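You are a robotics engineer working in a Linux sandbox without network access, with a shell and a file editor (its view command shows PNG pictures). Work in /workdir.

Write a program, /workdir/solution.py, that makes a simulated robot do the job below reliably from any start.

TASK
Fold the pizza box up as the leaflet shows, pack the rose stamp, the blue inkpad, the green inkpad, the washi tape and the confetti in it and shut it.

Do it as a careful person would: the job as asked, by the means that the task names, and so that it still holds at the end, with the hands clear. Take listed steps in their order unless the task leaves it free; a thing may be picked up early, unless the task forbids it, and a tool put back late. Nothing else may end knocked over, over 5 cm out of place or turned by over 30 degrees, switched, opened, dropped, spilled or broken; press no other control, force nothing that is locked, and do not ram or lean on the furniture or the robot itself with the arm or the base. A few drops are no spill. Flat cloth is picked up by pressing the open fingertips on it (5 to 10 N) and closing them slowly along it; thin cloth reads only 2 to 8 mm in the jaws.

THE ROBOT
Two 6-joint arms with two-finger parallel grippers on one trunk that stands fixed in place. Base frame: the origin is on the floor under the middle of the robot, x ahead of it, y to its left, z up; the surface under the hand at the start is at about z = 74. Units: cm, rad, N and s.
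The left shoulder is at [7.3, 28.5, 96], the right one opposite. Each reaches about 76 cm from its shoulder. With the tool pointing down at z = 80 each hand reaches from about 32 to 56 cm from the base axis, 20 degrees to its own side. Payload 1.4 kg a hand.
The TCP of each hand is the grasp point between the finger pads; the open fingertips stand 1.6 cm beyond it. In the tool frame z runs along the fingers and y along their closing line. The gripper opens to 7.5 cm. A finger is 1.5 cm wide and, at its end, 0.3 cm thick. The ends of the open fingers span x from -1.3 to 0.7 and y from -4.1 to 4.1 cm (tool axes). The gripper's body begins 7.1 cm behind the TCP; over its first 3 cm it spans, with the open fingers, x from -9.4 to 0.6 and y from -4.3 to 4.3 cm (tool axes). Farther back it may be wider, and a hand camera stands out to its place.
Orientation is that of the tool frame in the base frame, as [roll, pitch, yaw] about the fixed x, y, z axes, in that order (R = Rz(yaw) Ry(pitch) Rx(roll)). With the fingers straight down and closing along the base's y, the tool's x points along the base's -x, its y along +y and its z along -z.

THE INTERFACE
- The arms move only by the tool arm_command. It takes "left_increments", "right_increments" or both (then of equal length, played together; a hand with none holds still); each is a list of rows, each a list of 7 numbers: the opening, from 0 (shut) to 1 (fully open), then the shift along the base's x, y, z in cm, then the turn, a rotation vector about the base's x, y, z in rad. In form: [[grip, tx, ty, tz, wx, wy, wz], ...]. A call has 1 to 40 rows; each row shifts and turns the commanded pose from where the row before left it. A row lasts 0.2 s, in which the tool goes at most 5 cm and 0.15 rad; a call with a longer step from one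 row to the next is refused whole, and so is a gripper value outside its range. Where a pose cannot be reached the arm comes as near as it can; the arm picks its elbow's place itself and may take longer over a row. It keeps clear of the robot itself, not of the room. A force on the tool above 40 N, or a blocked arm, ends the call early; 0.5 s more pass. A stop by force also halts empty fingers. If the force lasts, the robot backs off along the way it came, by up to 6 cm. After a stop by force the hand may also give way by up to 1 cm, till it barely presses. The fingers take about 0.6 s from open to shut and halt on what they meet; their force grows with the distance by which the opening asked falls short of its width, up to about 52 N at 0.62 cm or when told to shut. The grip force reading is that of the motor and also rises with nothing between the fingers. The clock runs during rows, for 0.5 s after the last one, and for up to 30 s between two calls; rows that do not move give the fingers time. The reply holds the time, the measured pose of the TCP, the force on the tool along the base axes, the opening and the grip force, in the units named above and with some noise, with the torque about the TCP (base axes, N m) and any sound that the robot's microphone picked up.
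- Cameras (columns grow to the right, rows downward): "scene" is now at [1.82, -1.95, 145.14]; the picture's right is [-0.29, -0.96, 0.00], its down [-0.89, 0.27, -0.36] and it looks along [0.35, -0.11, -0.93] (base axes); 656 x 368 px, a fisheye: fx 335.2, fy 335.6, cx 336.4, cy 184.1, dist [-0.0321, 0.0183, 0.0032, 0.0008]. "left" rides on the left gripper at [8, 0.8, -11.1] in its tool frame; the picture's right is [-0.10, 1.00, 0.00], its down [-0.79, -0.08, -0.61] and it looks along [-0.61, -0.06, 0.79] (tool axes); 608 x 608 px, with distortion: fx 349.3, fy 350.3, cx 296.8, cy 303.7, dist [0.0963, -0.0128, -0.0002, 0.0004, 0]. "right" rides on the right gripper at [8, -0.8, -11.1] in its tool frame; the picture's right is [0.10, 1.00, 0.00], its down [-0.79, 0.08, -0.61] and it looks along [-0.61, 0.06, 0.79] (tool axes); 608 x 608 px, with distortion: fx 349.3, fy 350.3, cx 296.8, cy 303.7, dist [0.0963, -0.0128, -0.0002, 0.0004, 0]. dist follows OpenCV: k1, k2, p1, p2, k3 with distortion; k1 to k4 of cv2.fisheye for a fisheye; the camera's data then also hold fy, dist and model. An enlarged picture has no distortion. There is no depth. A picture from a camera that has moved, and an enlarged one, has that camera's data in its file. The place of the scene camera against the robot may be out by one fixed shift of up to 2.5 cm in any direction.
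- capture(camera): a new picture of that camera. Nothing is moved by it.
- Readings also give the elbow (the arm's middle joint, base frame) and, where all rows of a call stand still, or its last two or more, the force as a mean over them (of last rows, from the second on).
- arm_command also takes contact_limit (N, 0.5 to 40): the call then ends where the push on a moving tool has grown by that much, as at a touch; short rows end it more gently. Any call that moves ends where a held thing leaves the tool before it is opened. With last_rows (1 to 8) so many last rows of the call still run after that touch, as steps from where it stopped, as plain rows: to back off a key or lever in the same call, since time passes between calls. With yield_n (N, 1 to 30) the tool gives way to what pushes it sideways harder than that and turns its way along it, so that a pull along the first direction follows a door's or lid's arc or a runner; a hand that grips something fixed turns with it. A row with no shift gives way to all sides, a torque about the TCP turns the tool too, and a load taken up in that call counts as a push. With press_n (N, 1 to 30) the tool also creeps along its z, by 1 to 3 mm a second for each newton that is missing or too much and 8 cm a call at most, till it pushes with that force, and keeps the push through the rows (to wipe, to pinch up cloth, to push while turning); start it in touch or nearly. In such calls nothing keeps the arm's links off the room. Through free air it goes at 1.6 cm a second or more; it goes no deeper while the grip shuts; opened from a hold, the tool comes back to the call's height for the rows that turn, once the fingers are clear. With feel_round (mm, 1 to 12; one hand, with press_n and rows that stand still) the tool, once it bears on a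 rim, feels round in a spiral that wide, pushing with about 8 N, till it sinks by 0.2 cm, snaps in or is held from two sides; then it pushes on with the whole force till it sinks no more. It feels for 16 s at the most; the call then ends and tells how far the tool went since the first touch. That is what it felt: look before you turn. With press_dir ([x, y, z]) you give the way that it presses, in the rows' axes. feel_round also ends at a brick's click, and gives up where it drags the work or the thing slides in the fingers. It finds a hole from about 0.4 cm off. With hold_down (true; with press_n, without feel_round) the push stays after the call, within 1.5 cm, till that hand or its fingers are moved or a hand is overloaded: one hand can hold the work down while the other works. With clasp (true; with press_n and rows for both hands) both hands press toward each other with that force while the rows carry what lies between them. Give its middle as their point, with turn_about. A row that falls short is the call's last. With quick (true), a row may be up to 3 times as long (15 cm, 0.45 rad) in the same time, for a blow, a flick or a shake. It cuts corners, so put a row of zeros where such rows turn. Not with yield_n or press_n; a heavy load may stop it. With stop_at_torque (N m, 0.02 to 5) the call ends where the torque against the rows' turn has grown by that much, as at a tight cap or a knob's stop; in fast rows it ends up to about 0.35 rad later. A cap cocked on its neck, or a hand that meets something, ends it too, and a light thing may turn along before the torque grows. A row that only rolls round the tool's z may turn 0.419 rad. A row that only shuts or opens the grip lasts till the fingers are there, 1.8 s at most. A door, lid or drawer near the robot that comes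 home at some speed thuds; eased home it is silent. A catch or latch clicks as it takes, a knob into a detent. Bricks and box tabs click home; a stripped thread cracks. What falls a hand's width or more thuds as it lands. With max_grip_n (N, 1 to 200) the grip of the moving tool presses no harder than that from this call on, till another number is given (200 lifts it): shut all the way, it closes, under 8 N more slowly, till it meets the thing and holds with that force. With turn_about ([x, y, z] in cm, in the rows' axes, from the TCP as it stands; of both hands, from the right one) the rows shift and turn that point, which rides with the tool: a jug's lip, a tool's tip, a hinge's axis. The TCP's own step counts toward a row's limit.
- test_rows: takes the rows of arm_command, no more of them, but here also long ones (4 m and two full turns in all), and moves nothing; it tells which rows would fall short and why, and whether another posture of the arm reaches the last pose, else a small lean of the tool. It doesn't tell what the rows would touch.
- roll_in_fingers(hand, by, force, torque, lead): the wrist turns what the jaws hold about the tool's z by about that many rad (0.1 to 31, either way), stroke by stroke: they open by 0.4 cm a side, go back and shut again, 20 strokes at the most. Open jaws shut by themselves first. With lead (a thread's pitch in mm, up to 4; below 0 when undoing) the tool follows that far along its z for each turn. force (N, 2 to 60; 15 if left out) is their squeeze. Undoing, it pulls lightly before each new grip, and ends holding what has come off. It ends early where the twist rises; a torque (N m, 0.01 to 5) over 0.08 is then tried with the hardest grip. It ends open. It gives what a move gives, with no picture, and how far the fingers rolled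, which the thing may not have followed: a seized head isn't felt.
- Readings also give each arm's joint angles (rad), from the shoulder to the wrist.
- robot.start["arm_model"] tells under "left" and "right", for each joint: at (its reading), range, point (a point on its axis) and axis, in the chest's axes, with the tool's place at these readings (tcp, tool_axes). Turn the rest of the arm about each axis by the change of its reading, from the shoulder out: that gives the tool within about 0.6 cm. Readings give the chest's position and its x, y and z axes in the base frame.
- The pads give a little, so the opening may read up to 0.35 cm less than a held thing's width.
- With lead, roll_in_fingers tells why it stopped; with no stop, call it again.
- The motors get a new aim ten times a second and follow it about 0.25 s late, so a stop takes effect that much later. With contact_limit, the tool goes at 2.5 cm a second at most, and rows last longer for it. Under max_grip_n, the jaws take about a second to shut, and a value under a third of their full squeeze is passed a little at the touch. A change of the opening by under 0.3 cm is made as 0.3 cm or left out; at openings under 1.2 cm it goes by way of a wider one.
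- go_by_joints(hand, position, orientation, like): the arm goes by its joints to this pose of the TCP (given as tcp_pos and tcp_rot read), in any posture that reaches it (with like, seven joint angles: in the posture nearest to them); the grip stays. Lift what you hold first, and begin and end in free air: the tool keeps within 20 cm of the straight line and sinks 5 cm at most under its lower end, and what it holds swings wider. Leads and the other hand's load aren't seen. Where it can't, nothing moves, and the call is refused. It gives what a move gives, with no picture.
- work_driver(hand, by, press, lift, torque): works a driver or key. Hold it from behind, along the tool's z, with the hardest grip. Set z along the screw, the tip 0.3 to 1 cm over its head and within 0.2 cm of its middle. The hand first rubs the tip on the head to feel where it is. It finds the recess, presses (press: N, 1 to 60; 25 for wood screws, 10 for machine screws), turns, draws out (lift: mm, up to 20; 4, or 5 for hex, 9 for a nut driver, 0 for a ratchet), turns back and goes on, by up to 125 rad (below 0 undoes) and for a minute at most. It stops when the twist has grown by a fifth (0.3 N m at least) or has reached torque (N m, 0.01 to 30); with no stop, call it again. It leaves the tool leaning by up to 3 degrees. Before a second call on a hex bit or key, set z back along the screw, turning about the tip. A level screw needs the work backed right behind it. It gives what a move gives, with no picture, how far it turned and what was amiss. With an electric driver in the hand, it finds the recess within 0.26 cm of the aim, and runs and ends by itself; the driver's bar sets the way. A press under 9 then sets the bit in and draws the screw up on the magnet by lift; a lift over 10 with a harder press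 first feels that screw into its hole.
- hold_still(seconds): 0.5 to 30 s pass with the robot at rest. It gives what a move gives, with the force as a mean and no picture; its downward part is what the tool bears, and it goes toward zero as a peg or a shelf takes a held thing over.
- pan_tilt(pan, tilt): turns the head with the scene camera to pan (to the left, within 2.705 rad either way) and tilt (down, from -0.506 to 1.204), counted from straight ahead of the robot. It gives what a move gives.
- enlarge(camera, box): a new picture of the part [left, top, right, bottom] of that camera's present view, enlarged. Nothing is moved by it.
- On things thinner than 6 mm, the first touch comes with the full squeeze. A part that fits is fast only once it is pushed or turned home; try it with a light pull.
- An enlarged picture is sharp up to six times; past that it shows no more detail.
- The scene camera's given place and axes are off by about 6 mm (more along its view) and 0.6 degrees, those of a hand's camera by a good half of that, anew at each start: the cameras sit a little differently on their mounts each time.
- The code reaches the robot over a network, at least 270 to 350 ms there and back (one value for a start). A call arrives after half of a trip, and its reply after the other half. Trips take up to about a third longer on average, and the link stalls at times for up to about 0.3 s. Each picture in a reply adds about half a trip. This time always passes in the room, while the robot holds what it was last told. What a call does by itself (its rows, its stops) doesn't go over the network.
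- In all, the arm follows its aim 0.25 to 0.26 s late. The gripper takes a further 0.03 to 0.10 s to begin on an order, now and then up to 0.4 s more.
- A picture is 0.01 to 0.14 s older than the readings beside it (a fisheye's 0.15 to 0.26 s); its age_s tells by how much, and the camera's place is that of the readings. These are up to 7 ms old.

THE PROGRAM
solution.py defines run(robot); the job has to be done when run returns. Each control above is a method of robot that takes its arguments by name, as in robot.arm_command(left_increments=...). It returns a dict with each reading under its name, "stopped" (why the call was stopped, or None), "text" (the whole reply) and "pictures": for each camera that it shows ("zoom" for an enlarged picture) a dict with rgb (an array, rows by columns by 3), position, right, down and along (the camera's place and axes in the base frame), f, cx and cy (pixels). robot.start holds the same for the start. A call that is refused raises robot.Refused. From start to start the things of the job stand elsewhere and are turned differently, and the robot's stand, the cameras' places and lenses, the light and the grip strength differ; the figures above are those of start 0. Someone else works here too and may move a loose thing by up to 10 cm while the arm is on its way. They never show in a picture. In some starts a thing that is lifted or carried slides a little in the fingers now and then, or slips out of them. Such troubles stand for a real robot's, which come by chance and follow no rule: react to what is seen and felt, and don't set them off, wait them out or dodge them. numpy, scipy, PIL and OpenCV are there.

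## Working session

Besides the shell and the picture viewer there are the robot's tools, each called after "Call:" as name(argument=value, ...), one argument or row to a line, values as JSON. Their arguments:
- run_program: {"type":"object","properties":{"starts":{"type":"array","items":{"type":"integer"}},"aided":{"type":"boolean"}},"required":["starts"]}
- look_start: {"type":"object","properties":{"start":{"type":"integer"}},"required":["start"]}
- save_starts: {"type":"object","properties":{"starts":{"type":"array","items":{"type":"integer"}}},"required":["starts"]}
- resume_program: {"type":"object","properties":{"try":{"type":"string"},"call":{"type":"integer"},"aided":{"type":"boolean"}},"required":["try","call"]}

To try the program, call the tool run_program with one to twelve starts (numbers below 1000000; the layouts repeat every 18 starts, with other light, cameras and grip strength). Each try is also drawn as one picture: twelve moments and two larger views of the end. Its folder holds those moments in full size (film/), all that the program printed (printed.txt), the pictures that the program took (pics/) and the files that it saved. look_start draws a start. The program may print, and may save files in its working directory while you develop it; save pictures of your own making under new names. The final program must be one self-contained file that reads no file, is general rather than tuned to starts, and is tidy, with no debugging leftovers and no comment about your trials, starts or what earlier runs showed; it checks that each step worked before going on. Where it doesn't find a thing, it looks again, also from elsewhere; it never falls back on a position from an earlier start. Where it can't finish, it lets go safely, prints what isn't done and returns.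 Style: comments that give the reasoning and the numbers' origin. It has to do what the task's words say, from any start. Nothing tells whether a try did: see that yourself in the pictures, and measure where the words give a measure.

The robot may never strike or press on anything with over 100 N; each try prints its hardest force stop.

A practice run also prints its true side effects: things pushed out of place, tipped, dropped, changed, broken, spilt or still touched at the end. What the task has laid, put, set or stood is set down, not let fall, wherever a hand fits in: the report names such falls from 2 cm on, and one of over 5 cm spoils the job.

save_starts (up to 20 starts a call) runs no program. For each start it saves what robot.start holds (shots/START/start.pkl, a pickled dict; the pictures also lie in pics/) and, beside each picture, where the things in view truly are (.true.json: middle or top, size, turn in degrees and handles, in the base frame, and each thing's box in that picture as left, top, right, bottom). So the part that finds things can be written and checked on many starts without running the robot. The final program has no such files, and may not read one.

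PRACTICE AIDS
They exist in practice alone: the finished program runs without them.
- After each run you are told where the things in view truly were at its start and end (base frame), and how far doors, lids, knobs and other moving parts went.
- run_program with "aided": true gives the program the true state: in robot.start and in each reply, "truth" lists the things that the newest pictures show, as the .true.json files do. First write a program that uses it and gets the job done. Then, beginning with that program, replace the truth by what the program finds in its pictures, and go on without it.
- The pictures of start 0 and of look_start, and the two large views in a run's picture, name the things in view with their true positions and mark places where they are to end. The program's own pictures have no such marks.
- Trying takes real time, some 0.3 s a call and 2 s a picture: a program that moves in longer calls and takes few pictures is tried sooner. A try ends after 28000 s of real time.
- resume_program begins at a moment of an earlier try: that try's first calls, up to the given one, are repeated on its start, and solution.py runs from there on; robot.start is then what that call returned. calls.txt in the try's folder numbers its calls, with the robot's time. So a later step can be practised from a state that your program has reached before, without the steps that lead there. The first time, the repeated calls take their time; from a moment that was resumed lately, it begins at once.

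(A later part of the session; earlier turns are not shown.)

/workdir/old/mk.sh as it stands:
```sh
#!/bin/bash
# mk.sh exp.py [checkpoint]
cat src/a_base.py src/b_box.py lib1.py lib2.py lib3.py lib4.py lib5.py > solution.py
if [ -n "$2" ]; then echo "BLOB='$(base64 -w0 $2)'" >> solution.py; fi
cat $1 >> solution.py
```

```bash
cd /workdir && cat src/f_eyes.py src/i_tray.py
```

```text
# ---------------------------------------------------------------- looking

class Eyes(Arms):
    """Takes pictures and keeps the belief in step with them."""

    HEAD_POSES = ((0.15, 1.1), (0.4, 1.05), (-0.15, 1.15))  # pan and tilt; the first shows the whole work

    def __init__(self, robot):
        super().__init__(robot)
        self.fingers_seen = dict.fromkeys(HANDS, 0)
        self.table = None
        self.head = None  # the head's camera, as a view of the whole table

    def things(self):
        return np.vstack([self.belief.shape().points(), self.clutter])

    def travel(self, hand, pose, squeeze=None):
        self.play({hand: self.route(hand, pose, self.things())}, squeeze=squeeze)

    def park(self, *hands):
        self.play({hand: self.route(hand, self.parking(hand), self.things()) for hand in hands}, squeeze=40)

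    def picture(self, camera):
        view = View(self.robot.capture(camera=camera)["pictures"][camera])
        if camera in HANDS and self.fingers_seen[camera] < 3 and self.posture[camera].gap > 7:
            self.fingers_seen[camera] += self.belief.see_fingers(view, camera, self.posture[camera])
        return view

    def close_up(self, points):
        """An enlarged picture of these points from the head's camera."""
        pixels = self.head.project(points)
        low, high = np.maximum(pixels.min(0) - 15, 0), np.minimum(pixels.max(0) + 15, self.head.size - 1)
        if (high - low).min() < 20:
            raise Trouble("that lies outside the head camera's view")
        return View(self.robot.enlarge(camera="scene", box=[int(x) for x in (*low, *high)])["pictures"]["zoom"])

    def overview(self):
        """The whole table from the head."""
        self.head = self.picture("scene")
        self.belief.camera(self.head, "scene", self.posture)
        return self.head

    def see_from_head(self, share=0.55):
        return self.belief.see(self.close_up(self.belief.shape().points()), "scene", self.posture, share)

    def find_box(self, swing=50):
        """Search the whole table for the box, turned by up to so many degrees from what is believed."""
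        belief = self.belief
        yaws = belief.place[2] + np.radians(np.arange(-swing, swing + 1, 5))
        before = belief.x.copy(), belief.P.copy()
        belief.put_box(search_box(self.overview(), belief.angles, yaws))
        if self.see_from_head():
            belief.x[2] = (belief.x[2] + math.pi) % (2 * math.pi) - math.pi
            return True
        belief.x, belief.P = before
        return False

    def survey(self, swing=50):
        """With the arms out of the way, find the box and map what else is on the table."""
        self.park(*HANDS)
        for pan, tilt in self.HEAD_POSES:
            self.read(self.robot.pan_tilt(pan=pan, tilt=tilt))
            self.read(self.robot.hold_still(seconds=0.5))
            if self.find_box(swing):
                self.table = Table(self.overview(), self.belief.shape())
                self.clutter = self.table.points
                return
            self.belief.relax(np.maximum(2 * self.belief.doubt, 3), folded=-90)
            swing = 180
        raise GiveUp("the box can't be found")

    def inspect(self):
        """Take the arms away and look at the whole box, whose creases creep and whose place may have changed."""
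        self.park(*HANDS)
        self.belief.relax(5)
        if not self.see_from_head(0.7):
            self.survey()

    def see(self, hand):
        """Fit the box to a picture from a hand at rest; if it isn't where it was, search near there."""
        view = self.picture(hand)
        p, R = view.p, view.R
        for doubt in (2, 6):
            self.belief.relax(doubt)
            if self.belief.see(view, hand, self.posture):
                return True
            view.p, view.R = p, R
            self.belief.loosen(2, 6)
        return False

    def look(self, hand):
        self.trim(hand)
        if not self.see(hand):
            raise Lost(f"the {hand} hand doesn't see the box where it should be")

    def get_bearings(self):
        """Each hand looks at the blank from a few sides, which shows most of its arm's errors."""
        for hand, rolls in (("left", (0, 70, -70)), ("right", (0, 50, -50))):
            middle = np.array([*self.belief.place[:2], TABLE])
            outward = unit((middle - self.chains[hand].points[0]) * (1, 1, 0))

            def pose(roll, back, lean):
                camera = turn(math.radians(roll) * UP) @ -outward
                return Pose(middle - back * outward + 3 * camera + 12 * UP, axes(sin(lean) * outward - cos(lean) * UP, camera), OPEN)

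            options = [(back, lean) for back in (0, 5, 10, 15) for lean in (0, 20, 35)]
            for roll in rolls:
                self.travel(hand, pose(roll, *self.choose(hand, options, lambda o: [pose(roll, *o)], enough=0.2)))
                self.look(hand)
            self.park(hand)


# ---------------------------------------------------------------- ears and front wall

def swept(poses):
    """Points on a hand in all these poses."""
    return np.vstack([hand_points(*pose[:3]) for pose in poses])


class Folder(Creaser):
    """Turns the ears in and rolls the front wall over them. One hand pins the light box down meanwhile."""

    def pin(self, hand, spots, headings, force, avoid):
        """Press the shut fingers on one of these spots (u, v) of the flat card. The hand leans
        toward one of these headings (degrees from +u), clear of the points that the other will sweep."""
        def pose(spot, heading, lean, roll):
            away = turn((self.belief.place[2] + math.radians(heading)) * UP)[:, 0]
            R = axes(-cos(lean) * UP - sin(lean) * away, turn(math.radians(roll) * UP) @ away)
            return Pose(in_box(self.belief.place, *spot, CARD + 0.4 * sin(lean)), R, 0.0, -force * UP)

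        options = [(spot, heading, lean, roll) for lean in (25, 33, 41) for spot in spots for heading in headings
                   for roll in (90, -90, 45, -45, 0)]
        card = self.belief.shape().points()
        avoid = np.vstack([avoid, card[card[:, 2] > TABLE + 2]])
        option = self.choose(hand, options, lambda o: [pose(*o), raised(pose(*o), 7)], avoid, enough=0.22)
        self.note("pin", option, self.last_ease)
        self.hover(hand, lambda: raised(pose(*option), 7))
        self.land(hand, pose(*option))
        return pose(*option)

    def turn_ear(self, name, top):
        """Pinch an ear from above and roll the wrist, which folds it nearly flat onto its side wall."""
        su, sv = (-1 if name[-1] == "L" else 1), (-1 if name[-2] == "F" else 1)
        start = max(self.belief.angle(name), 0)

        def pose(angle, side, gap=0.0, ahead=0.0):
            def run(angle):
                return turn(self.belief.place[2] * UP) @ (-su * sin(angle), sv * cos(angle), 0)

            # 1.4 cm of the fingers hold it; their slanted side needs more room at the crease.
            tip = in_box(self.belief.place, su * 8.13, sv * 6.78, 3.7) + (4.3 + 0.3 * side) * run(angle)
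            return Pose(tip, axes(-UP, side * run(angle + ahead)), gap)

        def strokes(side, ahead):
            return [pose(start, side, 6, ahead)] + [pose(angle, side) for angle in np.linspace(start + ahead, top, 6)]

        # Where the wrist's range is short, the jaws come down already turned a little.
        side, ahead = self.choose("left", [(s, a) for a in (0, 12, 24) for s in (-1, 1)], lambda o: strokes(*o))
        self.note("ear", name, side, ahead, self.last_ease)
        spots = [(0, -15)] if sv > 0 else [(-6 * su, -16.5), (-3 * su, -16.5)]
        headings = (-90, -110, -70) if sv > 0 else (-73, -55, -90) if su < 0 else (-143, -160, -125)
        pinned = self.pin("right", spots, headings, 12, swept(strokes(side, ahead)))
        self.hover("left", lambda: raised(pose(start, side, 6, ahead), 6))
        start = max(self.belief.angle(name), 0)
        self.move("left", raised(pose(start, side, 6, ahead), 3), pose(start, side, 6, ahead), step=2)
        self.move("left", pose(start + ahead, side), hold=4)
        self.belief.expect(name, start, 10)
        if not 0.07 < self.posture["left"].gap < 0.5:
            raise Trouble("the jaws missed the ear")
        self.belief.expect(name, 90, 15)
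        self.move("left", *[pose(angle, side)._replace(moment=su * sv * (10 + angle / 8) * UP)
                            for angle in np.linspace(start + ahead + 10, top, 9)], hold=1)
        self.note("rolled")
        self.move("left", *[pose(angle, side) for angle in np.linspace(top - 10, 90, 4)])
        self.move("left", pose(90, side, 3.5), hold=2)
        self.move("left", raised(pose(90, side, 3.5), 7))
        self.belief.expect(name, 89, 6)
        self.belief.loosen(0.5, 2)
        self.park("left")
        self.take_off("right", pinned)

    def fold_ear(self, name):
        for tries in range(5):
            if self.belief.angle(name) > 78:
                return
            try:
                self.settle()
                self.turn_ear(name, 168 + min(tries, 2))
            except Trouble as trouble:
                self.recover(trouble)
            self.inspect()
        raise GiveUp(f"the {name} doesn't stay in")

    @staticmethod
    def on_front(wall, roll, far):
        """In the front's section: a point this far along the outer face of the inner wall, when the
        front wall is up by one angle and the two creases of its top have rolled by another."""
        return along_panels((5.17, wall), (0.58, roll / 2), (far, roll / 2), off=-CARD / 2)

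    def front_style(self, strokes):
        """The right hand's lean for some strokes at the front, and the points that it sweeps in them."""
        style = self.choose("right", [(1, lean) for lean in (0, 10, 20, 30)],
                            lambda style: strokes(Section(self.belief.place, "front", *style)), enough=0.2)
        self.note("front", style, self.last_ease)
        return style, swept(strokes(Section(self.belief.place, "front", *style)))

    def lift_front(self):
        """Raise the 11 cm long front. It is too wide to be spanned, so one finger pushes against
        its cut edge and lifts that by friction. A first short lift leaves the edge off the table,
        where the pad takes a better hold."""
        def at_edge(cut, wall, roll, depth, tilt, push):
            x, z = self.on_front(wall, roll, 5.09) - depth * ray(max(90 + tilt, wall + roll))
            return cut.jaws(tilt, 3, outer=(x, max(z, 0.05)), on_outer=(push, 0))

        def on_table(x, push):
            return cut.jaws(-8, 3, outer=(x, 0.05), on_outer=(push, -3))

        def engage():
            self.move("right", on_table(-12, 0), on_table(-10.84, 7), step=0.7, hold=1)
            off = cut.fingers(self.pose("right"), 3)[1][0] + 10.84
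            self.note("edge", off)
            if abs(off) > 1.3:
                raise Trouble("the finger didn't catch the front's edge")
            cut.origin += off * cut.plane[0]

        def strokes(cut):
            return [at_edge(cut, *stage) for stage in (
                (1, 4, 0, -8, 4), (8, 18, 0.2, -6, 4), (20, 26, 0.2, -8, 3), (40, 28, 0.6, -18, 1.5),
                (60, 28, 0.9, -28, 1.5), (78, 28, 1.0, -35, 1.5))]

        style, sweep = self.front_style(strokes)
        pinned = self.pin("left", [(-2.5, 0.8), (-2.5, -0.5)], (90, 105, 75), 20, sweep)
        self.hover("right", lambda: Section(self.belief.place, "front", *style).jaws(-8, 3, outer=(-12.3, 6)))
        cut = Section(self.belief.place, "front", *style)
        self.land("right", cut.jaws(-8, 3, outer=(-12.3, 0), on_outer=(0, -4)))
        engage()
        self.move("right", *[at_edge(cut, *stage) for stage in ((1, 2, 0, -8, 4), (5, 8, 0, -6, 4), (1, 2, 0, -8, 3))], step=0.6)
        self.move("right", cut.jaws(-8, 3, outer=(-12.3, 0.5)), step=1.5)
        engage()
        self.belief.expect("front", 30, 14)
        self.belief.expect("top", 5, 6)
        self.move("right", *strokes(cut), step=1)
        self.note("front up")
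        self.move("right", at_edge(cut, 50, 22, 0.7, -30, 0), at_edge(cut, 30, 10, 0.5, -35, 0), cut.jaws(-40, 3, outer=(-13, 8)))
        self.belief.loosen(0.5, 2)
        self.park("right")
        self.take_off("left", pinned)

    def wrench(self, cut, wall, roll, stand_off=0.0):
        """The upper finger pushes the inner wall on, 1 cm from its edge, while the lower one backs the
        front wall. With the upper one standing off, the lower one pushes that wall itself.
        The hand lies no flatter than 30 degrees, or it would meet the table."""
        push = np.interp(wall + roll, (50, 100, 130), (0, 1, 3)) * face(wall + roll) * (stand_off == 0)
        upper = self.on_front(wall, roll, 4.1) - stand_off * face(wall + roll)
        behind = 0.1 if stand_off else np.interp(roll, (125, 150), (0.7, 0.3))
        lower = along_panels((np.interp(roll, (75, 100, 150), (3.8, 3.6, 2.0)), wall), off=-behind)
        x, z = upper - lower
        tilt = -min(math.degrees(math.atan2(z, x)), 60)
        across = face(90 + tilt)
        upper = upper - 0.3 * across * max(0, across @ face(wall + roll))
        return cut.jaws(tilt, np.clip(across @ (upper - lower), 1, WIDE), inner=upper, on_inner=push)

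    FRONT_WAY = ((26, 0), (40, 10), (55, 15), (70, 18), (85, 22), (86, 55), (86, 75), (86, 100), (86, 125), (87, 150))

    def hold_side(self, avoid):
        """The left hand holds the near side wall upright and presses it on the table. That steadies
        the box, and gives the front wall something to stop against."""
        def strokes(cut, depth):
            return [self.astride(cut, 90, 0, CARD, depth, shut=True)]

        styles = [(1, lean, shift, tilt) for lean in (12, 24, 33) for shift in (2, 3.2) for tilt in (-12,)]
        cut, depth, _ = self.take_edge("sideL", strokes, styles, avoid)
        upright, = strokes(cut, depth)
        self.move("left", upright, hold=2)
        self.belief.expect("sideL", 90, 3)
        self.see("left")
        self.move("left", upright._replace(force=-12 * UP), hold=1)
        return cut, 0, depth

    def roll_front(self, press):
        """Stand the front wall up, roll the inner wall over the ears and lock it in the bottom."""
        belief = self.belief

        def strokes(cut):
            return [self.wrench(cut, *stage) for stage in self.FRONT_WAY[1::2]] + [cut.jaws(3, 2, inner=(0.7, 1.4))]

        def cut():
            return Section(belief.place, "front", *style)

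        def state():
            return belief.angle("front"), np.clip(belief.angle("top") + belief.angle("inner"), 0, 150)

        def ready():
            pose = self.wrench(cut(), *state(), stand_off=1.0)
            return pose._replace(tip=pose.tip - 4 * pose.R[:, 2])

        style, sweep = self.front_style(strokes)
        held = self.hold_side(sweep)
        self.hover("right", ready)
        wall, roll = state()
        way = [(max(w, wall), max(r, roll)) for w, r in self.FRONT_WAY if r > roll or w > wall]
        if roll > 45:  # pressed on now, the inner wall would drag the ears along and come down on them
            way = [(w, roll, 1.0) for w in (65, 80, 93) if w > wall] + [(w, r) for w, r in way if r > roll]
        for name, angle in (("front", 62), ("top", 50), ("inner", 50)):
            belief.expect(name, angle, 18)
        self.move("right", *[self.wrench(cut(), *stage) for stage in [(wall, roll, 1.0)] + way], step=1.1)
        self.lock_front(cut(), press)
        self.release(*held)

    def lock_front(self, cut, press):
        """Squeeze the inner wall upright, let its tabs sink into their slots and press them home."""
        # The tabs have to be scraped along the bottom, which takes a hard squeeze low down.
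        self.move("right", cut.span((2.3, 1.4), (-0.3, 1.4), on_inner=(-2, -press)), step=1, hold=2, squeeze=45)
        self.move("right", cut.jaws(2, 0.74, inner=(0.66, 1.4), shut=True), hold=5)
        self.note("shut", self.posture["right"].gap)
        if not 0.55 < self.posture["right"].gap < 0.95:  # the double wall is 0.74 cm thick
            raise Trouble("the inner wall doesn't go down")
        # The squeeze holds the tabs up, and let go at once they would skid out over the slots' rim.
        # So the inner finger goes on leaning on the wall, and strokes it downward, as the jaws open.
        finger, _ = cut.fingers(self.pose("right"), 0.72)
        leaning = cut.jaws(3, 1.8, inner=finger, on_inner=(-4, -5))
        self.move("right", leaning._replace(gap=0), hold=1)
        self.move("right", leaning, hold=6)
        self.note("leaning")
        self.move("right", cut.jaws(2, 2.4, inner=finger + (0.8, -0.3)), cut.jaws(-10, 2.4, inner=(1.4, 4.2)),
                  raised(self.saddle(cut, 0), 0.7), step=1.5, squeeze=40)
        for force in (4, 8, 12):
            if self.heard.count("click") < 2:
                self.move("right", self.saddle(cut, force), step=0.5, hold=2)
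                self.note("press", force, self.heard)
        self.leave_front(cut)

    @staticmethod
    def saddle(cut, force):
        """The tilted, slightly open jaws sit on the front wall's top like a V and press it down."""
        return cut.jaws(-40, 2.2, inner=(1.1, 4.8), on_inner=(0, -force))

    def hold_front(self, force):
        cut, = self.approach("right", "front", lambda cut: [self.saddle(cut, force)], [(1, lean) for lean in (0, 12, -12, 24)], 5)
        self.move("right", raised(self.saddle(cut, 0), 1.7), step=2)
        self.move("right", self.saddle(cut, force), step=0.4, hold=2)
        return cut

    def leave_front(self, cut):
        self.move("right", self.saddle(cut, 0), cut.jaws(-45, 2.2, inner=(-1, 6.3)), cut.jaws(-45, 2.2, inner=(-5, 7.5)), step=2.5)

    LOCKED = {"front": 89.5, "top": 84, "inner": 96, "earFL": 89.5, "earFR": 89.5, "sideL": 89, "sideR": 89}

    def fold_front(self):
        """Work on the front till the tabs have clicked and the wall is seen to stand by itself."""
        belief = self.belief
        for tries in range(10):
            self.note("front is", belief.angles[1:4], self.heard)
            try:
                if belief.angle("front") < 84:
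                    self.settle()
                self.heard = ""
                if belief.angle("front") < 22:
                    self.lift_front()
                else:
                    self.roll_front(4 + min(tries, 5))
            except Trouble as trouble:
                self.recover(trouble)
            if "click" in self.heard:
                for name, angle in self.LOCKED.items():
                    belief.expect(name, angle, 2)
            self.inspect()
            if belief.angle("front") >= 84:  # only the inner wall, standing on its tabs, holds it so
                if "click" in self.heard:
                    return belief.fix(self.LOCKED)
                belief.expect("top", 72, 2)
                belief.expect("inner", 104, 2)
        raise GiveUp("the front wall doesn't lock")
```

```bash
cd /workdir && cat devlib.py x2.py x4.py mk.sh; ls runs | tail -12; cat runs/072_start13/log.txt | tail -60
```

```text
import pickle,time,sys,glob
np.set_printoptions(precision=2,suppress=True,linewidth=200)
TN={'left side':'sideL','right side':'sideR','left front ear':'earFL','right front ear':'earFR','left back ear':'earBL','right back ear':'earBR','front wall':'front','wall top':'top','inner wall':'inner','back wall':'back','lid':'lid','lid flap':'flap','left lid wing':'wingL','right lid wing':'wingR'}
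def truth(r): return {t['name'].replace('pizza box ',''):t for t in r.get('truth',[])}
def tangles(r): return {TN[n]:t['now'] for n,t in truth(r).items() if n in TN}
def tplace(r):
    b=truth(r).get('pizza box'); return None if b is None else np.array([*b['centre'][:2],np.radians(b['yaw'])])
def overlay(view,shape,edges=True):
    im=np.ascontiguousarray(view.rgb[:,:,::-1]).copy(); im[view.hidden>0]//=2
    e=Edges(view)
    if edges: im[e.place[:,1].astype(int),e.place[:,0].astype(int)]=(255,120,0)
    panel,point,across,along,contrast=expected_edges(shape,view)
    for q,c in zip(view.project(point),contrast): cv2.circle(im,tuple((q*16).astype(int).tolist()),26,(0,255,0) if c==1 else (0,255,255) if c>0 else (255,255,255),-1,cv2.LINE_AA,4)
    return im
def sheet(ims,cols=3,size=608,out='w/m.png'):
    ims=[cv2.resize(i,None,fx=size/max(i.shape[:2]),fy=size/max(i.shape[:2]),interpolation=cv2.INTER_AREA) for i in ims]
    H=max(i.shape[0] for i in ims);W=max(i.shape[1] for i in ims); cols=min(cols,len(ims)); M=np.zeros((-(-len(ims)//cols)*H,cols*W,3),np.uint8)
    for k,i in enumerate(ims): M[k//cols*H:k//cols*H+i.shape[0],k%cols*W:k%cols*W+i.shape[1]]=i
    cv2.imwrite(out,M)
def label(im,t): cv2.putText(im,t,(4,im.shape[0]-8),0,.6,(0,255,255),2); return im
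def _f(x):
    if isinstance(x,(float,np.floating)): return f'{x:.2f}'.rstrip('0').rstrip('.')
    if isinstance(x,(np.ndarray,list,tuple)): return '['+' '.join(_f(y) for y in x)+']'
    return str(x)
LAST={}
def _note(s,*what):
    T=tangles(s.reply); LAST.update(T); p=tplace(s.reply)
    print(f"{s.reply['time']:.0f}/{NCALL[0]}",' '.join(_f(w) for w in what),'|',' '.join(f'{k}={a:.0f}' for k,a in LAST.items() if k in FOCUS),'' if p is None else _f(np.round(p*[1,1,57.3],1)))
FOCUS=set()
Creaser.note=_note
_pic=Eyes.picture
def _picture(s,camera):
    rb=s.robot; cap=rb.capture
    class W:
        def capture(_,**k):
            r=cap(**k); s.reply=dict(s.reply,truth=r.get('truth',[])); return r
    s.robot=W()
    try: return _pic(s,camera)
    finally: s.robot=rb
Eyes.picture=_picture
_cu=Eyes.close_up
def _close_up(s,pts):
    rb=s.robot
    class W:
        def enlarge(_,**k):
            r=rb.enlarge(**k); s.reply=dict(s.reply,truth=r.get('truth',[])); return r
    s.robot=W()
    try: return _cu(s,pts)
    finally: s.robot=rb
Eyes.close_up=_close_up
_see=Belief.see; SEES=[]
def _bsee(b,view,camera,post,*a):
    prior=(b.x.copy(),b.P.copy(),b.angles.copy(),b.doubt.copy(),dict(b.last_posture)); raw=(view.p.copy(),view.R.copy())
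    ok=_see(b,view,camera,post,*a); j=JOB[0]; T=tangles(j.reply); p=tplace(j.reply)
    err={k:round(b.angle(k)-a) for k,a in T.items() if abs(b.angle(k)-a)>5}
    n=len(SEES); SEES.append(1)
    if not ok or err or VERBOSE: print(f'   see#{n} {camera} {ok} {_f(np.round(b.fit))}',err or '', '' if p is None else _f(np.round((b.place-p)*[1,1,57.3],1)))
    cv2.imwrite(f'see{n:03d}.jpg',label(overlay(view,b.shape()),f'{n} {camera} {ok}'),[cv2.IMWRITE_JPEG_QUALITY,80])
    pickle.dump(dict(prior=prior,raw=raw,view={k:v for k,v in view.__dict__.items() if k not in('rgb','hidden')},png=cv2.imencode('.png',view.rgb)[1],camera=camera,post={h:tuple(q) for h,q in post.items()},angles=T,place=p),open(f'see{n:03d}.pkl','wb'))
    return ok
_play=Arms.play
def _dplay(s,tracks,*a,**k):
    try: return _play(s,tracks,*a,**k)
    except Trouble as t:
        import inspect as I
        h=list(tracks)[0]
        print('  STOP in',' < '.join(f'{f.function}:{f.lineno}' for f in I.stack()[1:5]),'rows',len(tracks[h]),'tip',_f(s.pose(h).tip),'z',_f(s.pose(h).R[:,2]),'F',s.reply[h+'_contact_force'],'q',_f(s.posture[h].q),'call',NCALL[0],[l[:200] for l in s.reply['text'].splitlines() if 'reach' in l])
        raise
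Arms.play=_dplay
NCALL=[0]
class Counted:
    def __init__(s,rb): s.rb=rb; s.start=rb.start; s.Refused=rb.Refused
    def __getattr__(s,n):
        f=getattr(s.rb,n)
        def g(**k): NCALL[0]+=1; return f(**k)
        return g
JOB=[]; VERBOSE=False
_print=print
def devjob(robot,cls):
    global print
    log=open('log.txt','w',buffering=1)
    def print(*a): _print(*a,file=log)
    Belief.see=_bsee; j=cls(Counted(robot)); JOB.append(j)
    pickle.dump({k:v for k,v in robot.start.items() if k!='pictures'},open('start.pkl','wb')); return j
_inspect=Eyes.inspect
def _dinspect(s):
    _inspect(s); b=s.belief
    pickle.dump(dict(belief=(b.x,b.P,b.angles,b.doubt,b.last_posture),arms=(s.bias,s.aim,s.sent,s.slip,s.gap),heard=s.heard,fixed=b.fixed,extra={k:getattr(s,k) for k in getattr(s,'KEEP',())}),open(f'ck{NCALL[0]}.pkl','wb'))
Eyes.inspect=_dinspect
def resumed(robot,cls,run,call,see=None):
    robot.start={**pickle.load(open(f'/workdir/runs/{run}/start.pkl','rb')),**robot.start}
    j=devjob(robot,cls); b=j.belief; NCALL[0]=call; j.fingers_seen=dict.fromkeys(HANDS,3)
    if see is None:
        d=pickle.load(open(f'/workdir/runs/{run}/ck{call}.pkl','rb')); b.x,b.P,b.angles,b.doubt,b.last_posture=d['belief']; j.bias,j.aim,j.sent,j.slip,j.gap=d['arms']; j.heard=d['heard']; b.fixed=d.get('fixed',b.fixed)
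        for k,v in d['extra'].items(): setattr(j,k,v)
    else: b.x,b.P,b.angles,b.doubt,b.last_posture=pickle.load(open(f'/workdir/runs/{run}/see{see:03d}.pkl','rb'))['prior']
    j.table=Table(j.overview(),b.shape()); j.clutter=j.table.points; j.inspect(); return j
def guarded(f):
    def run(robot):
        import traceback
        try: f(robot)
        except Exception: print(traceback.format_exc())
    return run
def snap(j,name,cam='scene'):
    v=j.close_up(j.belief.shape().points()) if cam=='scene' else j.picture(cam)
    cv2.imwrite(f'snap_{name}.jpg',label(np.ascontiguousarray(v.rgb[:,:,::-1]),name))
def job(j):
    for n in j.sides_by_reach(j.belief.place[0]): FOCUS.clear(); FOCUS.add(n); j.crease(n,78,150)
    j.note('sides')
    for e in ('earBL','earBR','earFL','earFR'): FOCUS.clear(); FOCUS.update({e,'side'+e[-1]}); j.fold_ear(e)
    FOCUS.clear(); FOCUS.update({'front','top','inner','earFL','earFR'})
    j.fold_front(); j.note('front done')
    for n in ('wingL','wingR'): FOCUS.clear(); FOCUS.add(n); j.crease(n,86,163)
    FOCUS.clear(); FOCUS.update({'back','lid','flap'}); j.fold_back(); j.note('back done')
    FOCUS.update({'wingL','wingR'}); j.shut_lid(); j.inspect(); j.note('shut')
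def run(robot):
    import traceback
    j=devjob(robot,Closer)
    try:
        j.belief.put_box([40,15,0]); j.survey(180); j.get_bearings(); j.survey(); job(j)
    except Exception: print(traceback.format_exc())
@guarded
def run(robot):
    j=resumed(robot,Closer,'071_start13',428); j.belief.fix(j.LOCKED)
    FOCUS.update({'back','lid','flap'}); j.raise_back(); j.inspect(); j.note('back done',j.belief.angles)
    if j.belief.angle('back')<25: return
    FOCUS.update({'wingL','wingR'}); j.shut_lid(); j.inspect(); j.note('shut',j.belief.angles)
#!/bin/bash
# mk.sh [dev files...]
cat src/*.py > solution.py
if [ -n "$1" ]; then cat devlib.py "$@" >> solution.py; fi
061_start2
062_start13
063_start13
064_start13
065_start13
066_start13
067_start13
068_start13
069_start13
070_start13
071_start13
072_start13
988/431 pin [[0 2] -90 41 0] 0.12 | flap=22 lid=-0 back=0 [40.3 14.9 -2]
1002/435 touch [-0.63 -0.45 0.17] | flap=22 lid=-0 back=0 [40.3 15 -2]
1004/436 style flap [-1 20 0 -25] 0.41 | flap=22 lid=-0 back=0 [40.3 15 -2]
1012/440 pinch 0.17 -25 [] 20 | flap=63 lid=-0 back=0 [40.3 15 -2]
1012/440 raise 0.41 | flap=63 lid=-0 back=0 [40.3 15 -2]
1018/441 lid up [-0.8 1.9 -3.4] | flap=26 lid=-0 back=86 [40.3 15 -2]
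1034/448 back done [0 89.49 84 96 28.64 1.84 41.63 89.32 89.38 89.5 87.49 89.04 86.92 89.5 68.61] | flap=43 lid=-0 back=30 [40.4 15.1 -2]
1034/448 shut [-1 15] -0.11 | wingL=88 flap=43 lid=-0 wingR=70 back=30 [40.4 15.1 -2]
1034/448 style front [1 0] 0.43 | wingL=88 flap=43 lid=-0 wingR=70 back=30 [40.4 15.1 -2]
  STOP in move:935 < shut_lid:1803 < run:1939 < run:1928 rows 12 tip [40.33 38.47 77.83] z [0.26 -0.83 -0.49] F [0.0, 1.9, -0.6] q [-0.64 1.09 1.34 1.24 0.56 -0.7] call 454 []
Traceback (most recent call last):
  File "solution.py", line 1928, in run
    try: f(robot)
         ~^^^^^^^
  File "solution.py", line 1939, in run
    FOCUS.update({'wingL','wingR'}); j.shut_lid(); j.inspect(); j.note('shut',j.belief.angles)
                                     ~~~~~~~~~~^^
  File "solution.py", line 1803, in shut_lid
    self.move("left", self.behind_lid(back, wall, lid, 1), *[self.behind_lid(back, *stage) for stage in way], step=2)
    ~~~~~~~~~^^^^^^^^^^^^^^^^^^^^^^^^^^^^^^^^^^^^^^^^^^^^^^^^^^^^^^^^^^^^^^^^^^^^^^^^^^^^^^^^^^^^^^^^^^^^^^^^^^^^^^^^
  File "solution.py", line 935, in move
    self.play({hand: self.track(hand, poses, step)}, hold, squeeze)
    ~~~~~~~~~^^^^^^^^^^^^^^^^^^^^^^^^^^^^^^^^^^^^^^^^^^^^^^^^^^^^^^
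  File "solution.py", line 1890, in _dplay
    try: return _play(s,tracks,*a,**k)
                ~~~~~^^^^^^^^^^^^^^^^^
  File "solution.py", line 931, in play
    raise Trouble(stop)
<run_path>.Trouble: stopped in row 3 (left hand): the force on the tool passed its limit at 40 N (the readings are from after the stop); the commanded pose is now the measured one
```

```bash
cd /workdir && cat src/c_vision.py src/d_belief.py
```

```text
# ---------------------------------------------------------------- pictures

class View:
    """A picture with its camera; R's columns are the picture's right, down and along."""

    def __init__(self, picture):
        self.rgb = picture["rgb"]
        self.p = np.array(picture["position"], float)
        u, _, vt = np.linalg.svd(np.column_stack([picture[k] for k in ("right", "down", "along")]))
        self.R = u @ vt
        self.f = np.array([picture["f"], picture.get("fy", picture["f"])], float)
        self.c = np.array([picture["cx"], picture["cy"]], float)
        self.model, self.dist = picture.get("model"), picture.get("dist")
        self.size = np.array(self.rgb.shape[1::-1])
        self.hidden = np.zeros(self.rgb.shape[:2], np.uint8)  # where the robot is in the way

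    def project(self, points):
        X, Y, Z = np.moveaxis((np.asarray(points, float) - self.p) @ self.R, -1, 0)
        if self.model == "fisheye":
            r = np.maximum(np.hypot(X, Y), 1e-9)
            t = np.arctan2(r, Z)
            k = self.dist
            scale = t * (1 + k[0] * t**2 + k[1] * t**4 + k[2] * t**6 + k[3] * t**8) / r
            x, y = X * scale, Y * scale
        else:
            Z = np.maximum(Z, 0.3)
            x, y = X / Z, Y / Z
            if self.model == "radial":
                k1, k2, p1, p2, k3 = self.dist
                r2 = np.minimum(x * x + y * y, 2.0)  # the polynomial holds only within the picture
                s = 1 + k1 * r2 + k2 * r2**2 + k3 * r2**3
                x, y = (x * s + 2 * p1 * x * y + p2 * (r2 + 2 * x * x),
                        y * s + p1 * (r2 + 2 * y * y) + 2 * p2 * x * y)
        return np.stack([x, y], -1) * self.f + self.c

    def hide(self, points, margin):
        """Mark the convex part with these corners, and a margin in pixels, as hidden."""
        points = points[(points - self.p) @ self.R[:, 2] > 1.5]
        if len(points) > 2:
            hull = cv2.convexHull(np.clip(self.project(points), -3000, 3000).astype(np.int32))
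            cv2.fillPoly(self.hidden, [hull], 1)
            cv2.polylines(self.hidden, [hull], True, 1, 2 * margin)

    def shows(self, pixels):
        """Which of these pixels lie in the picture, and clear of the robot."""
        inside = ((pixels > 4) & (pixels < self.size - 5)).all(-1)
        x, y = np.moveaxis(np.clip(pixels, 0, self.size - 1).astype(int), -1, 0)
        return inside & (self.hidden[y, x] == 0)


def redness(rgb):
    """0.45 to 0.65 on the card in light or shade, under 0.15 on its cut edges and on all else nearby."""
    return (rgb[..., 0] - rgb[..., 1]) / (rgb[..., 0] + rgb[..., 1] + 12)


class Edges:
    """The steps in a picture that have red card on their redder side, filed by place and direction."""

    TURNED = 45.0  # a step turned by one rad is as unlike as one that lies this many pixels away
    KIND = 10.0  # and so much for card against card in place of card against something else

    def __init__(self, view):
        rgb = cv2.GaussianBlur(view.rgb.astype(np.float32), (0, 0), 1.1)
        excess = rgb[..., 0] - rgb[..., 1]
        level = (cv2.dilate(excess, np.ones((7, 7))).clip(0) + 40) / 150  # steps in the shade count as much
        gx, gy = (cv2.Sobel(excess, cv2.CV_32F, *order) / level for order in ((1, 0), (0, 1)))
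        y, x = np.nonzero(cv2.Canny(gx.astype(np.int16), gy.astype(np.int16), 20, 36, L2gradient=True))
        down = -unit(np.c_[gx[y, x], gy[y, x]])
        place = np.c_[x, y].astype(float)
        red = redness(rgb)
        inner, outer = (ndimage.map_coordinates(red, (place + s * down).T[::-1], order=1, mode="nearest")
                        for s in (-2.5, 2.5))
        keep = (inner > 0.27) & view.shows(place)
        self.place, self.down = place[keep], down[keep]
        contrast = np.clip(1.3 * (1 - outer[keep] / inner[keep]), 0, 1)
        self.tree = cKDTree(np.c_[self.place, self.TURNED * self.down, self.KIND * contrast])

    def match(self, pixels, normals, contrast):
        """For each expected step, the offset to the likest one seen and how unlike it is otherwise."""
        if len(self.place) == 0 or len(pixels) == 0:
            return np.zeros(len(pixels)), np.full(len(pixels), 1e3)
        far, k = self.tree.query(np.c_[pixels, self.TURNED * normals, self.KIND * contrast])
        either = np.flatnonzero(contrast == 0)  # between two faces of card either one may be the brighter
        far2, k2 = self.tree.query(np.c_[pixels, -self.TURNED * normals, contrast][either])
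        better = far2 < far[either]
        far[either[better]], k[either[better]] = far2[better], k2[better]
        offset = dots(self.place[k] - pixels, normals)
        return offset, np.sqrt(np.maximum(far**2 - offset**2, 0))


def expected_edges(shape, view):
    """The steps that a shape should show: panel, point, direction across (away from the red), contrast.

    A face's outline shows against the room, against its own pale cut edge, or by a change of
    shade against another panel. A cut edge's far border shows where card lies behind it."""
    point, out, normal = shape.rim()
    ray = unit(point - view.p)
    facing = -dots(normal, ray)
    strip = RIM_CUT & (-dots(out, ray) > 0.3)
    near = np.sign(facing)[:, None] * normal
    across = unit(np.cross(np.cross(normal, out), ray))
    across *= np.sign(dots(across, np.where(strip[:, None], -near, out)))[:, None]
    seen = view.shows(view.project(point)) & (ray @ view.R[:, 2] > 0.3)
    first, second = np.flatnonzero(seen & (strip | (np.abs(facing) > 0.12))), np.flatnonzero(seen & strip)
    both, sign = np.r_[first, second], np.r_[np.ones(len(first)), -np.ones(len(second))][:, None]
    point, across = point[both] + sign * near[both] * CARD / 2, sign * across[both]
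    panel, strip, rows = RIM_PANEL[both], strip[both], np.arange(len(both))

    inner, outer = shape.hits(view.p, point - 0.2 * across), shape.hits(view.p, point + 0.25 * across)
    outer[rows, panel] = np.inf
    inner_gap, outer_gap = inner.min(1), outer.min(1)
    red_inside = np.isfinite(inner_gap) & ((inner.argmin(1) == panel) | (strip & (inner_gap > -0.3)))
    other = shape.R[outer.argmin(1), :, 2]
    shaded = (outer_gap > -0.8) & ((np.abs(dots(other, normal[both])) < 0.8) | (outer_gap > 1.5))
    bare = np.isinf(outer_gap)
    keep = red_inside & (bare | np.where(strip, outer_gap > 0.6, shaded))
    contrast = np.where(bare, 1.0, np.where(strip, 0.7, 0.0))
    along = np.cross(normal, out)[both]
    return panel[keep], point[keep], across[keep], along[keep], contrast[keep]


Match = namedtuple("Match", "offset unlike weight slopes panel pixels across")


def match_shape(shape, view, edges):
    """Lay a shape over a picture. For each expected step: the offset to the one seen and its
    unlikeness (cm), a weight, and how the step moves with a shift and a turn (rad) of the whole
    and with each crease (degrees)."""
    panel, point, across, along, contrast = expected_edges(shape, view)
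    pixels = view.project(point)
    spread = np.stack([(view.project(point + 0.01 * e) - pixels) * 100 for e in np.eye(3)], -1)
    run, step = np.einsum("nij,nj->ni", spread, along), np.einsum("nij,nj->ni", spread, across)
    normals = unit(run[:, ::-1] * (1, -1))
    normals *= np.sign(dots(normals, step))[:, None]
    scale = np.maximum(dots(normals, step), 1e-3)  # pixels a cm
    offset, unlike = edges.match(pixels, normals, contrast)
    slope = np.einsum("ni,nij->nj", normals, spread) / scale[:, None]
    pivots = np.einsum("kij,kj->ki", shape.R, PIVOTS) + shape.t
    creases = np.einsum("kij,kj->ki", shape.R, CREASES)
    moment = np.cross(point, slope)
    by_crease = (moment @ creases.T + slope @ np.cross(pivots, creases).T) * CARRIED[panel] * math.pi / 180
    weight = np.minimum(np.linalg.norm(run, axis=1) / scale, 1) * np.where(contrast > 0, 1, 0.4)
    slopes = np.c_[slope, np.cross(point - shape.t[0], slope), by_crease]
    return Match(offset / scale, np.maximum(unlike - 9, 0) / scale, weight, slopes, panel, pixels, normals / scale[:, None])


def shared_weights(m):
    """The weights of a match, shared out where several expected steps claim the same one in the picture."""
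    apart = m.pixels[None] - m.pixels[:, None]
    across, along = (np.abs(np.einsum("ijk,ik->ij", apart, way)) for way in (m.across, m.across[:, ::-1] * (1, -1)))
    same = (unit(m.across) @ unit(m.across).T > 0.7) * np.clip(2 - across / 0.2, 0, 1) * np.clip(1 - along / RIM_STEP, 0, 1)
    return m.weight / np.maximum(same @ m.weight, 1)


def finger_end(view, guess):
    """The pixel of a finger's end near a guess, or None unless it stands dark against a light ground."""
    x, y = np.round(guess).astype(int) - (30, 30)
    light = cv2.GaussianBlur(view.rgb[y:y + 75, x:x + 61].max(2).astype(np.float32), (0, 0), 0.7)
    light = cv2.resize(light, None, fx=4, fy=4, interpolation=cv2.INTER_LINEAR)
    finger, ground = np.percentile(light[-60:], 20), np.percentile(light[:120], 15)
    if ground < finger + 35:
        return None
    labels, _ = ndimage.label(light < (finger + ground) / 2)
    dark = labels == np.bincount(labels[-1], minlength=2)[1:].argmax() + 1
    top = dark.any(1).argmax()
    if top == 0 or not 20 < dark[top + 16].sum() < 56:  # 4 pixels down it is about 9 wide
        return None
    return np.array([x + np.nonzero(dark[top:top + 16])[1].mean() / 4, y + top / 4]) - 0.375


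CELL = 0.4  # cm a pixel of the map of the table
MAP_X, MAP_Y = np.arange(8, 84, CELL), np.arange(-60, 80, CELL)


def cells(points):
    """Column and row of the map for places on the table."""
    return (np.asarray(points)[..., 1::-1] - (MAP_Y[0], MAP_X[0])) / CELL


def from_above(view, height=0.0):
    """The picture laid flat on a level at this height over the table, and where it shows anything."""
    pixels = view.project(np.stack(np.broadcast_arrays(MAP_X[:, None], MAP_Y, TABLE + height), -1))
    flat = cv2.remap(view.rgb, pixels.astype(np.float32), None, cv2.INTER_LINEAR)
    return flat.astype(np.float32), view.shows(pixels)


def silhouette(shape, view):
    """The cells of the map that the box covers as this camera sees it."""
    mask = np.zeros((len(MAP_X), len(MAP_Y)), np.uint8)
    for k in range(len(NAMES)):
        rays = shape.outline(k) - view.p
        cv2.fillPoly(mask, [np.round(cells(view.p + rays * (TABLE - view.p[2]) / rays[:, 2:])).astype(np.int32)], 1)
    return mask


def distance_to(mask):
    return ndimage.distance_transform_edt(mask == 0) * CELL


def search_box(view, angles, yaws):
    """The place where the box's silhouette covers most red and has least of it round it."""
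    flat, shown = from_above(view)
    red = np.where(redness(flat) > 0.28, 1, -1).astype(np.float32) * shown
    middle = len(MAP_X) // 2, len(MAP_Y) // 2 - 30  # about where the box is worked on
    best = -np.inf, None
    for yaw in yaws:
        stamp = silhouette(Shape((MAP_X[middle[0]], MAP_Y[middle[1]], yaw), angles), view).astype(np.float32)
        stamp = 2 * stamp - cv2.dilate(stamp, np.ones((9, 9)))
        score = cv2.filter2D(red, -1, stamp, anchor=middle[::-1], borderType=cv2.BORDER_CONSTANT)
        row, column = np.unravel_index(score.argmax(), score.shape)
        best = max(best, (score.max(), (MAP_X[row], MAP_Y[column], yaw)), key=lambda found: found[0])
    return best[1]


class Table:
    """How far the table reaches, and what stands on it besides the box: tray, leaflet and shirts."""

    def __init__(self, view, shape):
        flat, shown = from_above(view)
        tone = np.log(cv2.GaussianBlur(flat, (0, 0), 1) + 5)
        tone = np.dstack([tone[..., 0] - tone[..., 1], tone[..., 0]])  # how warm, and how bright in red
        from_box = distance_to(silhouette(shape, view))
        box = from_box < 1.0

        # The table's own tone is a smooth function of the place, fitted to the cells that are like it.
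        x, y = np.meshgrid(np.linspace(-1, 1, len(MAP_X)), np.linspace(-1, 1, len(MAP_Y)), indexing="ij")
        terms = np.dstack([np.ones_like(x), x, y, x * x, x * y, y * y])
        off = tone - np.median(tone[shown & ~box & (from_box < 6)], 0)
        for _ in range(4):
            like = shown & ~box & (np.abs(off) < (0.035, 0.15)).all(2)
            off = tone - terms @ np.linalg.lstsq(terms[like], tone[like], rcond=None)[0]
        labels, _ = ndimage.label(ndimage.binary_opening(shown & (np.abs(off) < (0.06, 0.45)).all(2) | box, iterations=3))
        bare = np.argwhere(labels == np.bincount(labels[box]).argmax())[:, ::-1].astype(np.int32)
        table = cv2.fillConvexPoly(np.zeros(box.shape, np.uint8), cv2.convexHull(bare), 1) > 0

        # White is about 0.08 warmer than the table and 0.25 brighter; half of that parts the two.
        things = table & shown & ~box & (np.abs(off[..., 0]) / 0.08 + off[..., 1] / 0.25 > 1)
        things = ndimage.binary_opening(ndimage.binary_fill_holes(things), iterations=2)
        labels, count = ndimage.label(things)
        points = []
        for k in range(1, count + 1):
            part = labels == k
            if part.sum() * CELL**2 < 40:
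                things &= ~part
            elif part[-1].any() and np.ptp(MAP_Y[part.any(0)]) > 35:
                # The leaflet, 42 by 30 cm, leans back at 60 degrees from its near edge.
                columns = np.flatnonzero(part.any(0))[::3]
                foot = np.c_[MAP_X[part[:, columns].argmax(0)], MAP_Y[columns], np.full(len(columns), TABLE)]
                points += [foot + up * np.array([cos(60), 0, sin(60)]) for up in np.arange(0, 30, 1.5)]
            else:
                rows, columns = np.nonzero(part[::3, ::3])
                points.append(np.c_[MAP_X[3 * rows], MAP_Y[3 * columns], np.full(len(rows), TABLE + TRAY_RIM)])
        self.points = np.vstack(points + [np.empty((0, 3))])
        self.free = distance_to(things) - distance_to(~things)
        self.inside = distance_to(~table) - distance_to(table)

    @staticmethod
    def lookup(field, points):
        return ndimage.map_coordinates(field, np.moveaxis(cells(points), -1, 0)[::-1], order=1, mode="nearest")


# ---------------------------------------------------------------- what is where

class Belief:
    """The box's place and angles, and the errors of the arms and cameras, as one Kalman filter.

    The readings are degrees off, and differently so in each posture. But a picture of the box
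    tells where the hand is against the box, which is what a fold needs. So each joint gets an
    error of five terms (constant, linear, square, sag, and one that holds only near the posture
    of the last picture), and each picture corrects these along with the box."""

    MIDDLE = np.array([0.0, 0.8, 1.3, 0.8, 1.57, 0.0])  # a usual working posture
    SAG = np.radians([0.03, 0.03, 0.03, 0.6, 0.6, 0.6])  # rad a N m
    LOCAL = np.radians([0.25, 0.2, 0.3, 0.4, 0.4, 0.4])
    PLACE, SCENE = np.arange(3), np.arange(3, 9)
    JOINTS = {"left": np.arange(9, 39).reshape(6, 5), "right": np.arange(45, 75).reshape(6, 5)}
    MOUNT = {"left": np.arange(39, 45), "right": np.arange(75, 81)}

    def __init__(self, chains):
        self.chains = chains
        self.x = np.zeros(81)
        spread = np.zeros(81)
        spread[self.SCENE] = [1.5] * 3 + [0.012] * 3  # the stated errors of the cameras
        for hand in HANDS:
            spread[self.JOINTS[hand]] = np.c_[np.full(6, 0.04), np.full(6, 0.02), np.full(6, 0.005), self.SAG, self.LOCAL]
            spread[self.MOUNT[hand]] = [0.3] * 3 + [0.007] * 3
            self.x[self.JOINTS[hand][:, 3]] = self.SAG
        self.P = np.diag(spread**2)
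        self.last_posture = {hand: self.MIDDLE for hand in HANDS}
        self.angles, self.doubt = np.zeros(len(NAMES)), np.full(len(NAMES), 0.3)
        self.fixed = np.zeros(len(NAMES), bool)

    @property
    def place(self):
        return self.x[self.PLACE]

    def shape(self):
        return Shape(self.place, self.angles)

    def angle(self, name):
        return self.angles[INDEX[name]]

    def expect(self, name, angle, doubt):
        self.angles[INDEX[name]], self.doubt[INDEX[name]] = angle, doubt

    def fix(self, angles):
        """These creases are locked at these angles from now on."""
        for name, angle in angles.items():
            self.expect(name, angle, 0.3)
            self.fixed[INDEX[name]] = True

    def relax(self, doubt, folded=3):
        """No loose crease that has been folded so far is known to better than this; they creep."""
        self.doubt = np.where((self.angles > folded) & ~self.fixed, np.maximum(self.doubt, doubt), self.doubt)

    def loosen(self, shift, degrees):
        """The box may have slid and turned by about so much."""
        self.P[self.PLACE, self.PLACE] += np.array([shift, shift, math.radians(degrees)]) ** 2

    def terms(self, hand, q):
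        off = q - self.MIDDLE
        near = math.exp(-np.sum((q - self.last_posture[hand]) ** 2 * (4, 4, 2, 0.5, 0.5, 0.1)))
        return np.c_[np.ones(6), off, off**2, self.chains[hand].weight(q), np.full(6, near)]

    def joint_error(self, hand, q):
        return dots(self.terms(hand, q), self.x[self.JOINTS[hand]])

    def arm(self, hand, q):
        """Chain.forward for where the arm truly is when it reads q."""
        return self.chains[hand].forward(q + self.joint_error(hand, q))

    def put_box(self, place):
        """Forget where the box was; it is now about here."""
        self.x[self.PLACE] = place
        self.P[self.PLACE] = self.P[:, self.PLACE] = 0
        self.loosen(1.5, 4)

    def take_in(self, H, surprise, noise):
        """The Kalman step for a measurement that depends on the state by H."""
        gain = self.P @ H.T @ np.linalg.inv(H @ self.P @ H.T + noise**2 * np.eye(len(H)))
        self.x += gain @ surprise
        self.P -= gain @ H @ self.P

    def arrive(self, hand, q):
        """The arm is in a new posture, so the local part of its error has partly faded."""
        near, local = self.terms(hand, q)[0, 4], self.JOINTS[hand][:, 4]
        self.x[local] *= near
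        self.P[local] *= near
        self.P[:, local] *= near
        self.P[local, local] += (1.05 - near**2) * self.LOCAL**2
        self.last_posture[hand] = q

    def touch(self, hand, q, point, height):
        """This point of a hand is known to lie at this height."""
        _, _, points, dirs = self.arm(hand, q)
        self.arrive(hand, q)
        H = np.zeros((1, len(self.x)))
        H[0, self.JOINTS[hand]] = np.cross(dirs, point - points)[:, 2:] * self.terms(hand, q)
        self.take_in(H, [height - point[2]], 0.08)

    def see_fingers(self, view, hand, posture):
        """Find how a hand's camera truly sits from where the open fingers' ends show. False if they don't."""
        tip, R, _, _ = self.chains[hand].forward(posture.q)
        ends = tip + corners((0.5,), (-posture.gap / 2 - 0.22, posture.gap / 2 + 0.22), (0,)) @ R.T
        mount = self.MOUNT[hand]

        def pixels(error):
            return view.project(view.p + (ends - view.p - R @ error[:3]) @ turn(R @ error[3:]))

        guess = pixels(self.x[mount])
        found = [finger_end(view, pixel) for pixel in guess]
        if any(pixel is None for pixel in found) or np.abs(found - guess).max() > 25:
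            return False
        H = np.zeros((4, len(self.x)))
        H[:, mount] = np.column_stack([(pixels(self.x[mount] + 1e-3 * e) - guess).ravel() * 1e3 for e in np.eye(6)])
        self.take_in(H, (found - guess).ravel(), 1.0)
        return True

    def camera(self, view, camera, postures):
        """Put a view's camera where it is believed to be and mark what the robot hides in it.

        Returns a function that places the camera for any state, and the matrix by which errors
        of the state show as a shift and turn of the box in this picture."""
        middle = np.array([*self.place[:2], TABLE])
        H = np.zeros((6, len(self.x)))
        H[[0, 1, 5], self.PLACE] = 1
        if camera == "scene":
            mount, p0, R0, frame = self.SCENE, view.p, view.R, np.eye(3)

            def put(x):
                view.p, view.R = p0 + x[mount[:3]], turn(x[mount[3:]]) @ R0
        else:
            q, chain, joints, mount = postures[camera].q, self.chains[camera], self.JOINTS[camera], self.MOUNT[camera]
            self.arrive(camera, q)
            terms = self.terms(camera, q)
            tip, frame, points, dirs = chain.forward(q)
            p0, R0 = frame.T @ (view.p - tip), frame.T @ view.R
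            H[:, joints] = -np.vstack([np.cross(dirs, middle - points).T, dirs.T])[:, :, None] * terms

            def put(x):
                tip, R, _, _ = chain.forward(q + dots(terms, x[joints]))
                view.p, view.R = tip + R @ (p0 + x[mount[:3]]), R @ turn(x[mount[3:]]) @ R0
        put(self.x)
        H[:3, mount[:3]] = -frame
        H[:, mount[3:]] = -np.vstack([np.cross(frame.T, middle - view.p).T, frame])

        for hand, posture in postures.items():
            tip, R, points, _ = self.arm(hand, posture.q)
            parts = hand_parts(posture.gap)
            for part in parts[:3] if hand == camera else parts:
                view.hide(tip + part @ R.T, 8)
            if hand != camera:
                ball = corners(*[(-3.2, 3.2)] * 3)
                for a, b in zip(points[1:5], points[2:]):
                    view.hide(np.vstack([a + ball, b + ball]), 4)
        return put, H

    def see(self, view, camera, postures, share=0.55):
        """Fit the box to a picture and take that in; not so, and False, unless this share of its edges is found."""
        put, H = self.camera(view, camera, postures)
        edges = Edges(view)
        S = H @ self.P @ H.T
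        spread = self.P @ H.T @ np.linalg.inv(S)  # the likeliest change of state for a shift and turn
        prior = np.diag(np.r_[np.zeros(6), self.doubt**-2])
        prior[:6, :6] = np.linalg.inv(S)

        def overlay(z):
            x = self.x + spread @ z[:6]
            put(x)
            return match_shape(Shape(x[self.PLACE], self.angles + z[6:]), view, edges)

        def settle(z, reaches):
            """Gauss-Newton steps in which edges farther off than the reach (cm) count less and less."""
            for reach in reaches:
                m = overlay(z)
                # Neighbouring points share their errors, so each counts as if good to 2 mm only.
                w = m.weight / (1 + (m.offset**2 + m.unlike**2) / reach**2) ** 2 / max(0.2, reach) ** 2
                told = m.slopes.T @ (w[:, None] * m.slopes)
                z = z + np.linalg.solve(told + prior, m.slopes.T @ (w * m.offset) - prior @ z)
            m = overlay(z)
            weight, found = shared_weights(m), np.exp(-(m.offset**2 + m.unlike**2) / 0.17**2)
            return weight @ (found - 0.35) - z @ prior @ z / 2, z, told, weight @ found, weight.sum()

        def best_of(fits):
            return max(fits, key=lambda fit: fit[0])

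        coarse, fine = (1.5, 1.0, 0.7, 0.5, 0.35), (0.3, 0.2, 0.15, 0.12)
        zero = np.zeros(len(prior))
        best = best_of([settle(zero, coarse + fine), settle(zero, (0.5,) + fine)])
        for k in np.argsort(-self.doubt)[:np.sum(self.doubt > 4.5)]:
            # A crease that may be far from its expected angle is tried at many, 8 degrees apart.
            count = int(2.5 * self.doubt[k] / 8)
            starts = np.tile(best[1], (2 * count + 1, 1))
            starts[:, 6 + k] = 8 * np.arange(-count, count + 1)
            other = best_of([settle(z, (0.5, 0.3)) for z in starts if -6 < self.angles[k] + z[6 + k] < 185])
            best = best_of([best, settle(other[1], fine)])
        _, z, told, found, expected = best
        self.fit = found, expected
        if found < 15 or found < share * expected:
            put(self.x)
            return False
        after = np.linalg.inv(told + prior)
        self.x += spread @ z[:6]
        self.P -= spread @ (S - after[:6, :6]) @ spread.T
        self.angles = self.angles + z[6:]
        self.doubt = np.sqrt(np.diag(after)[6:])
        put(self.x)
        return True
```

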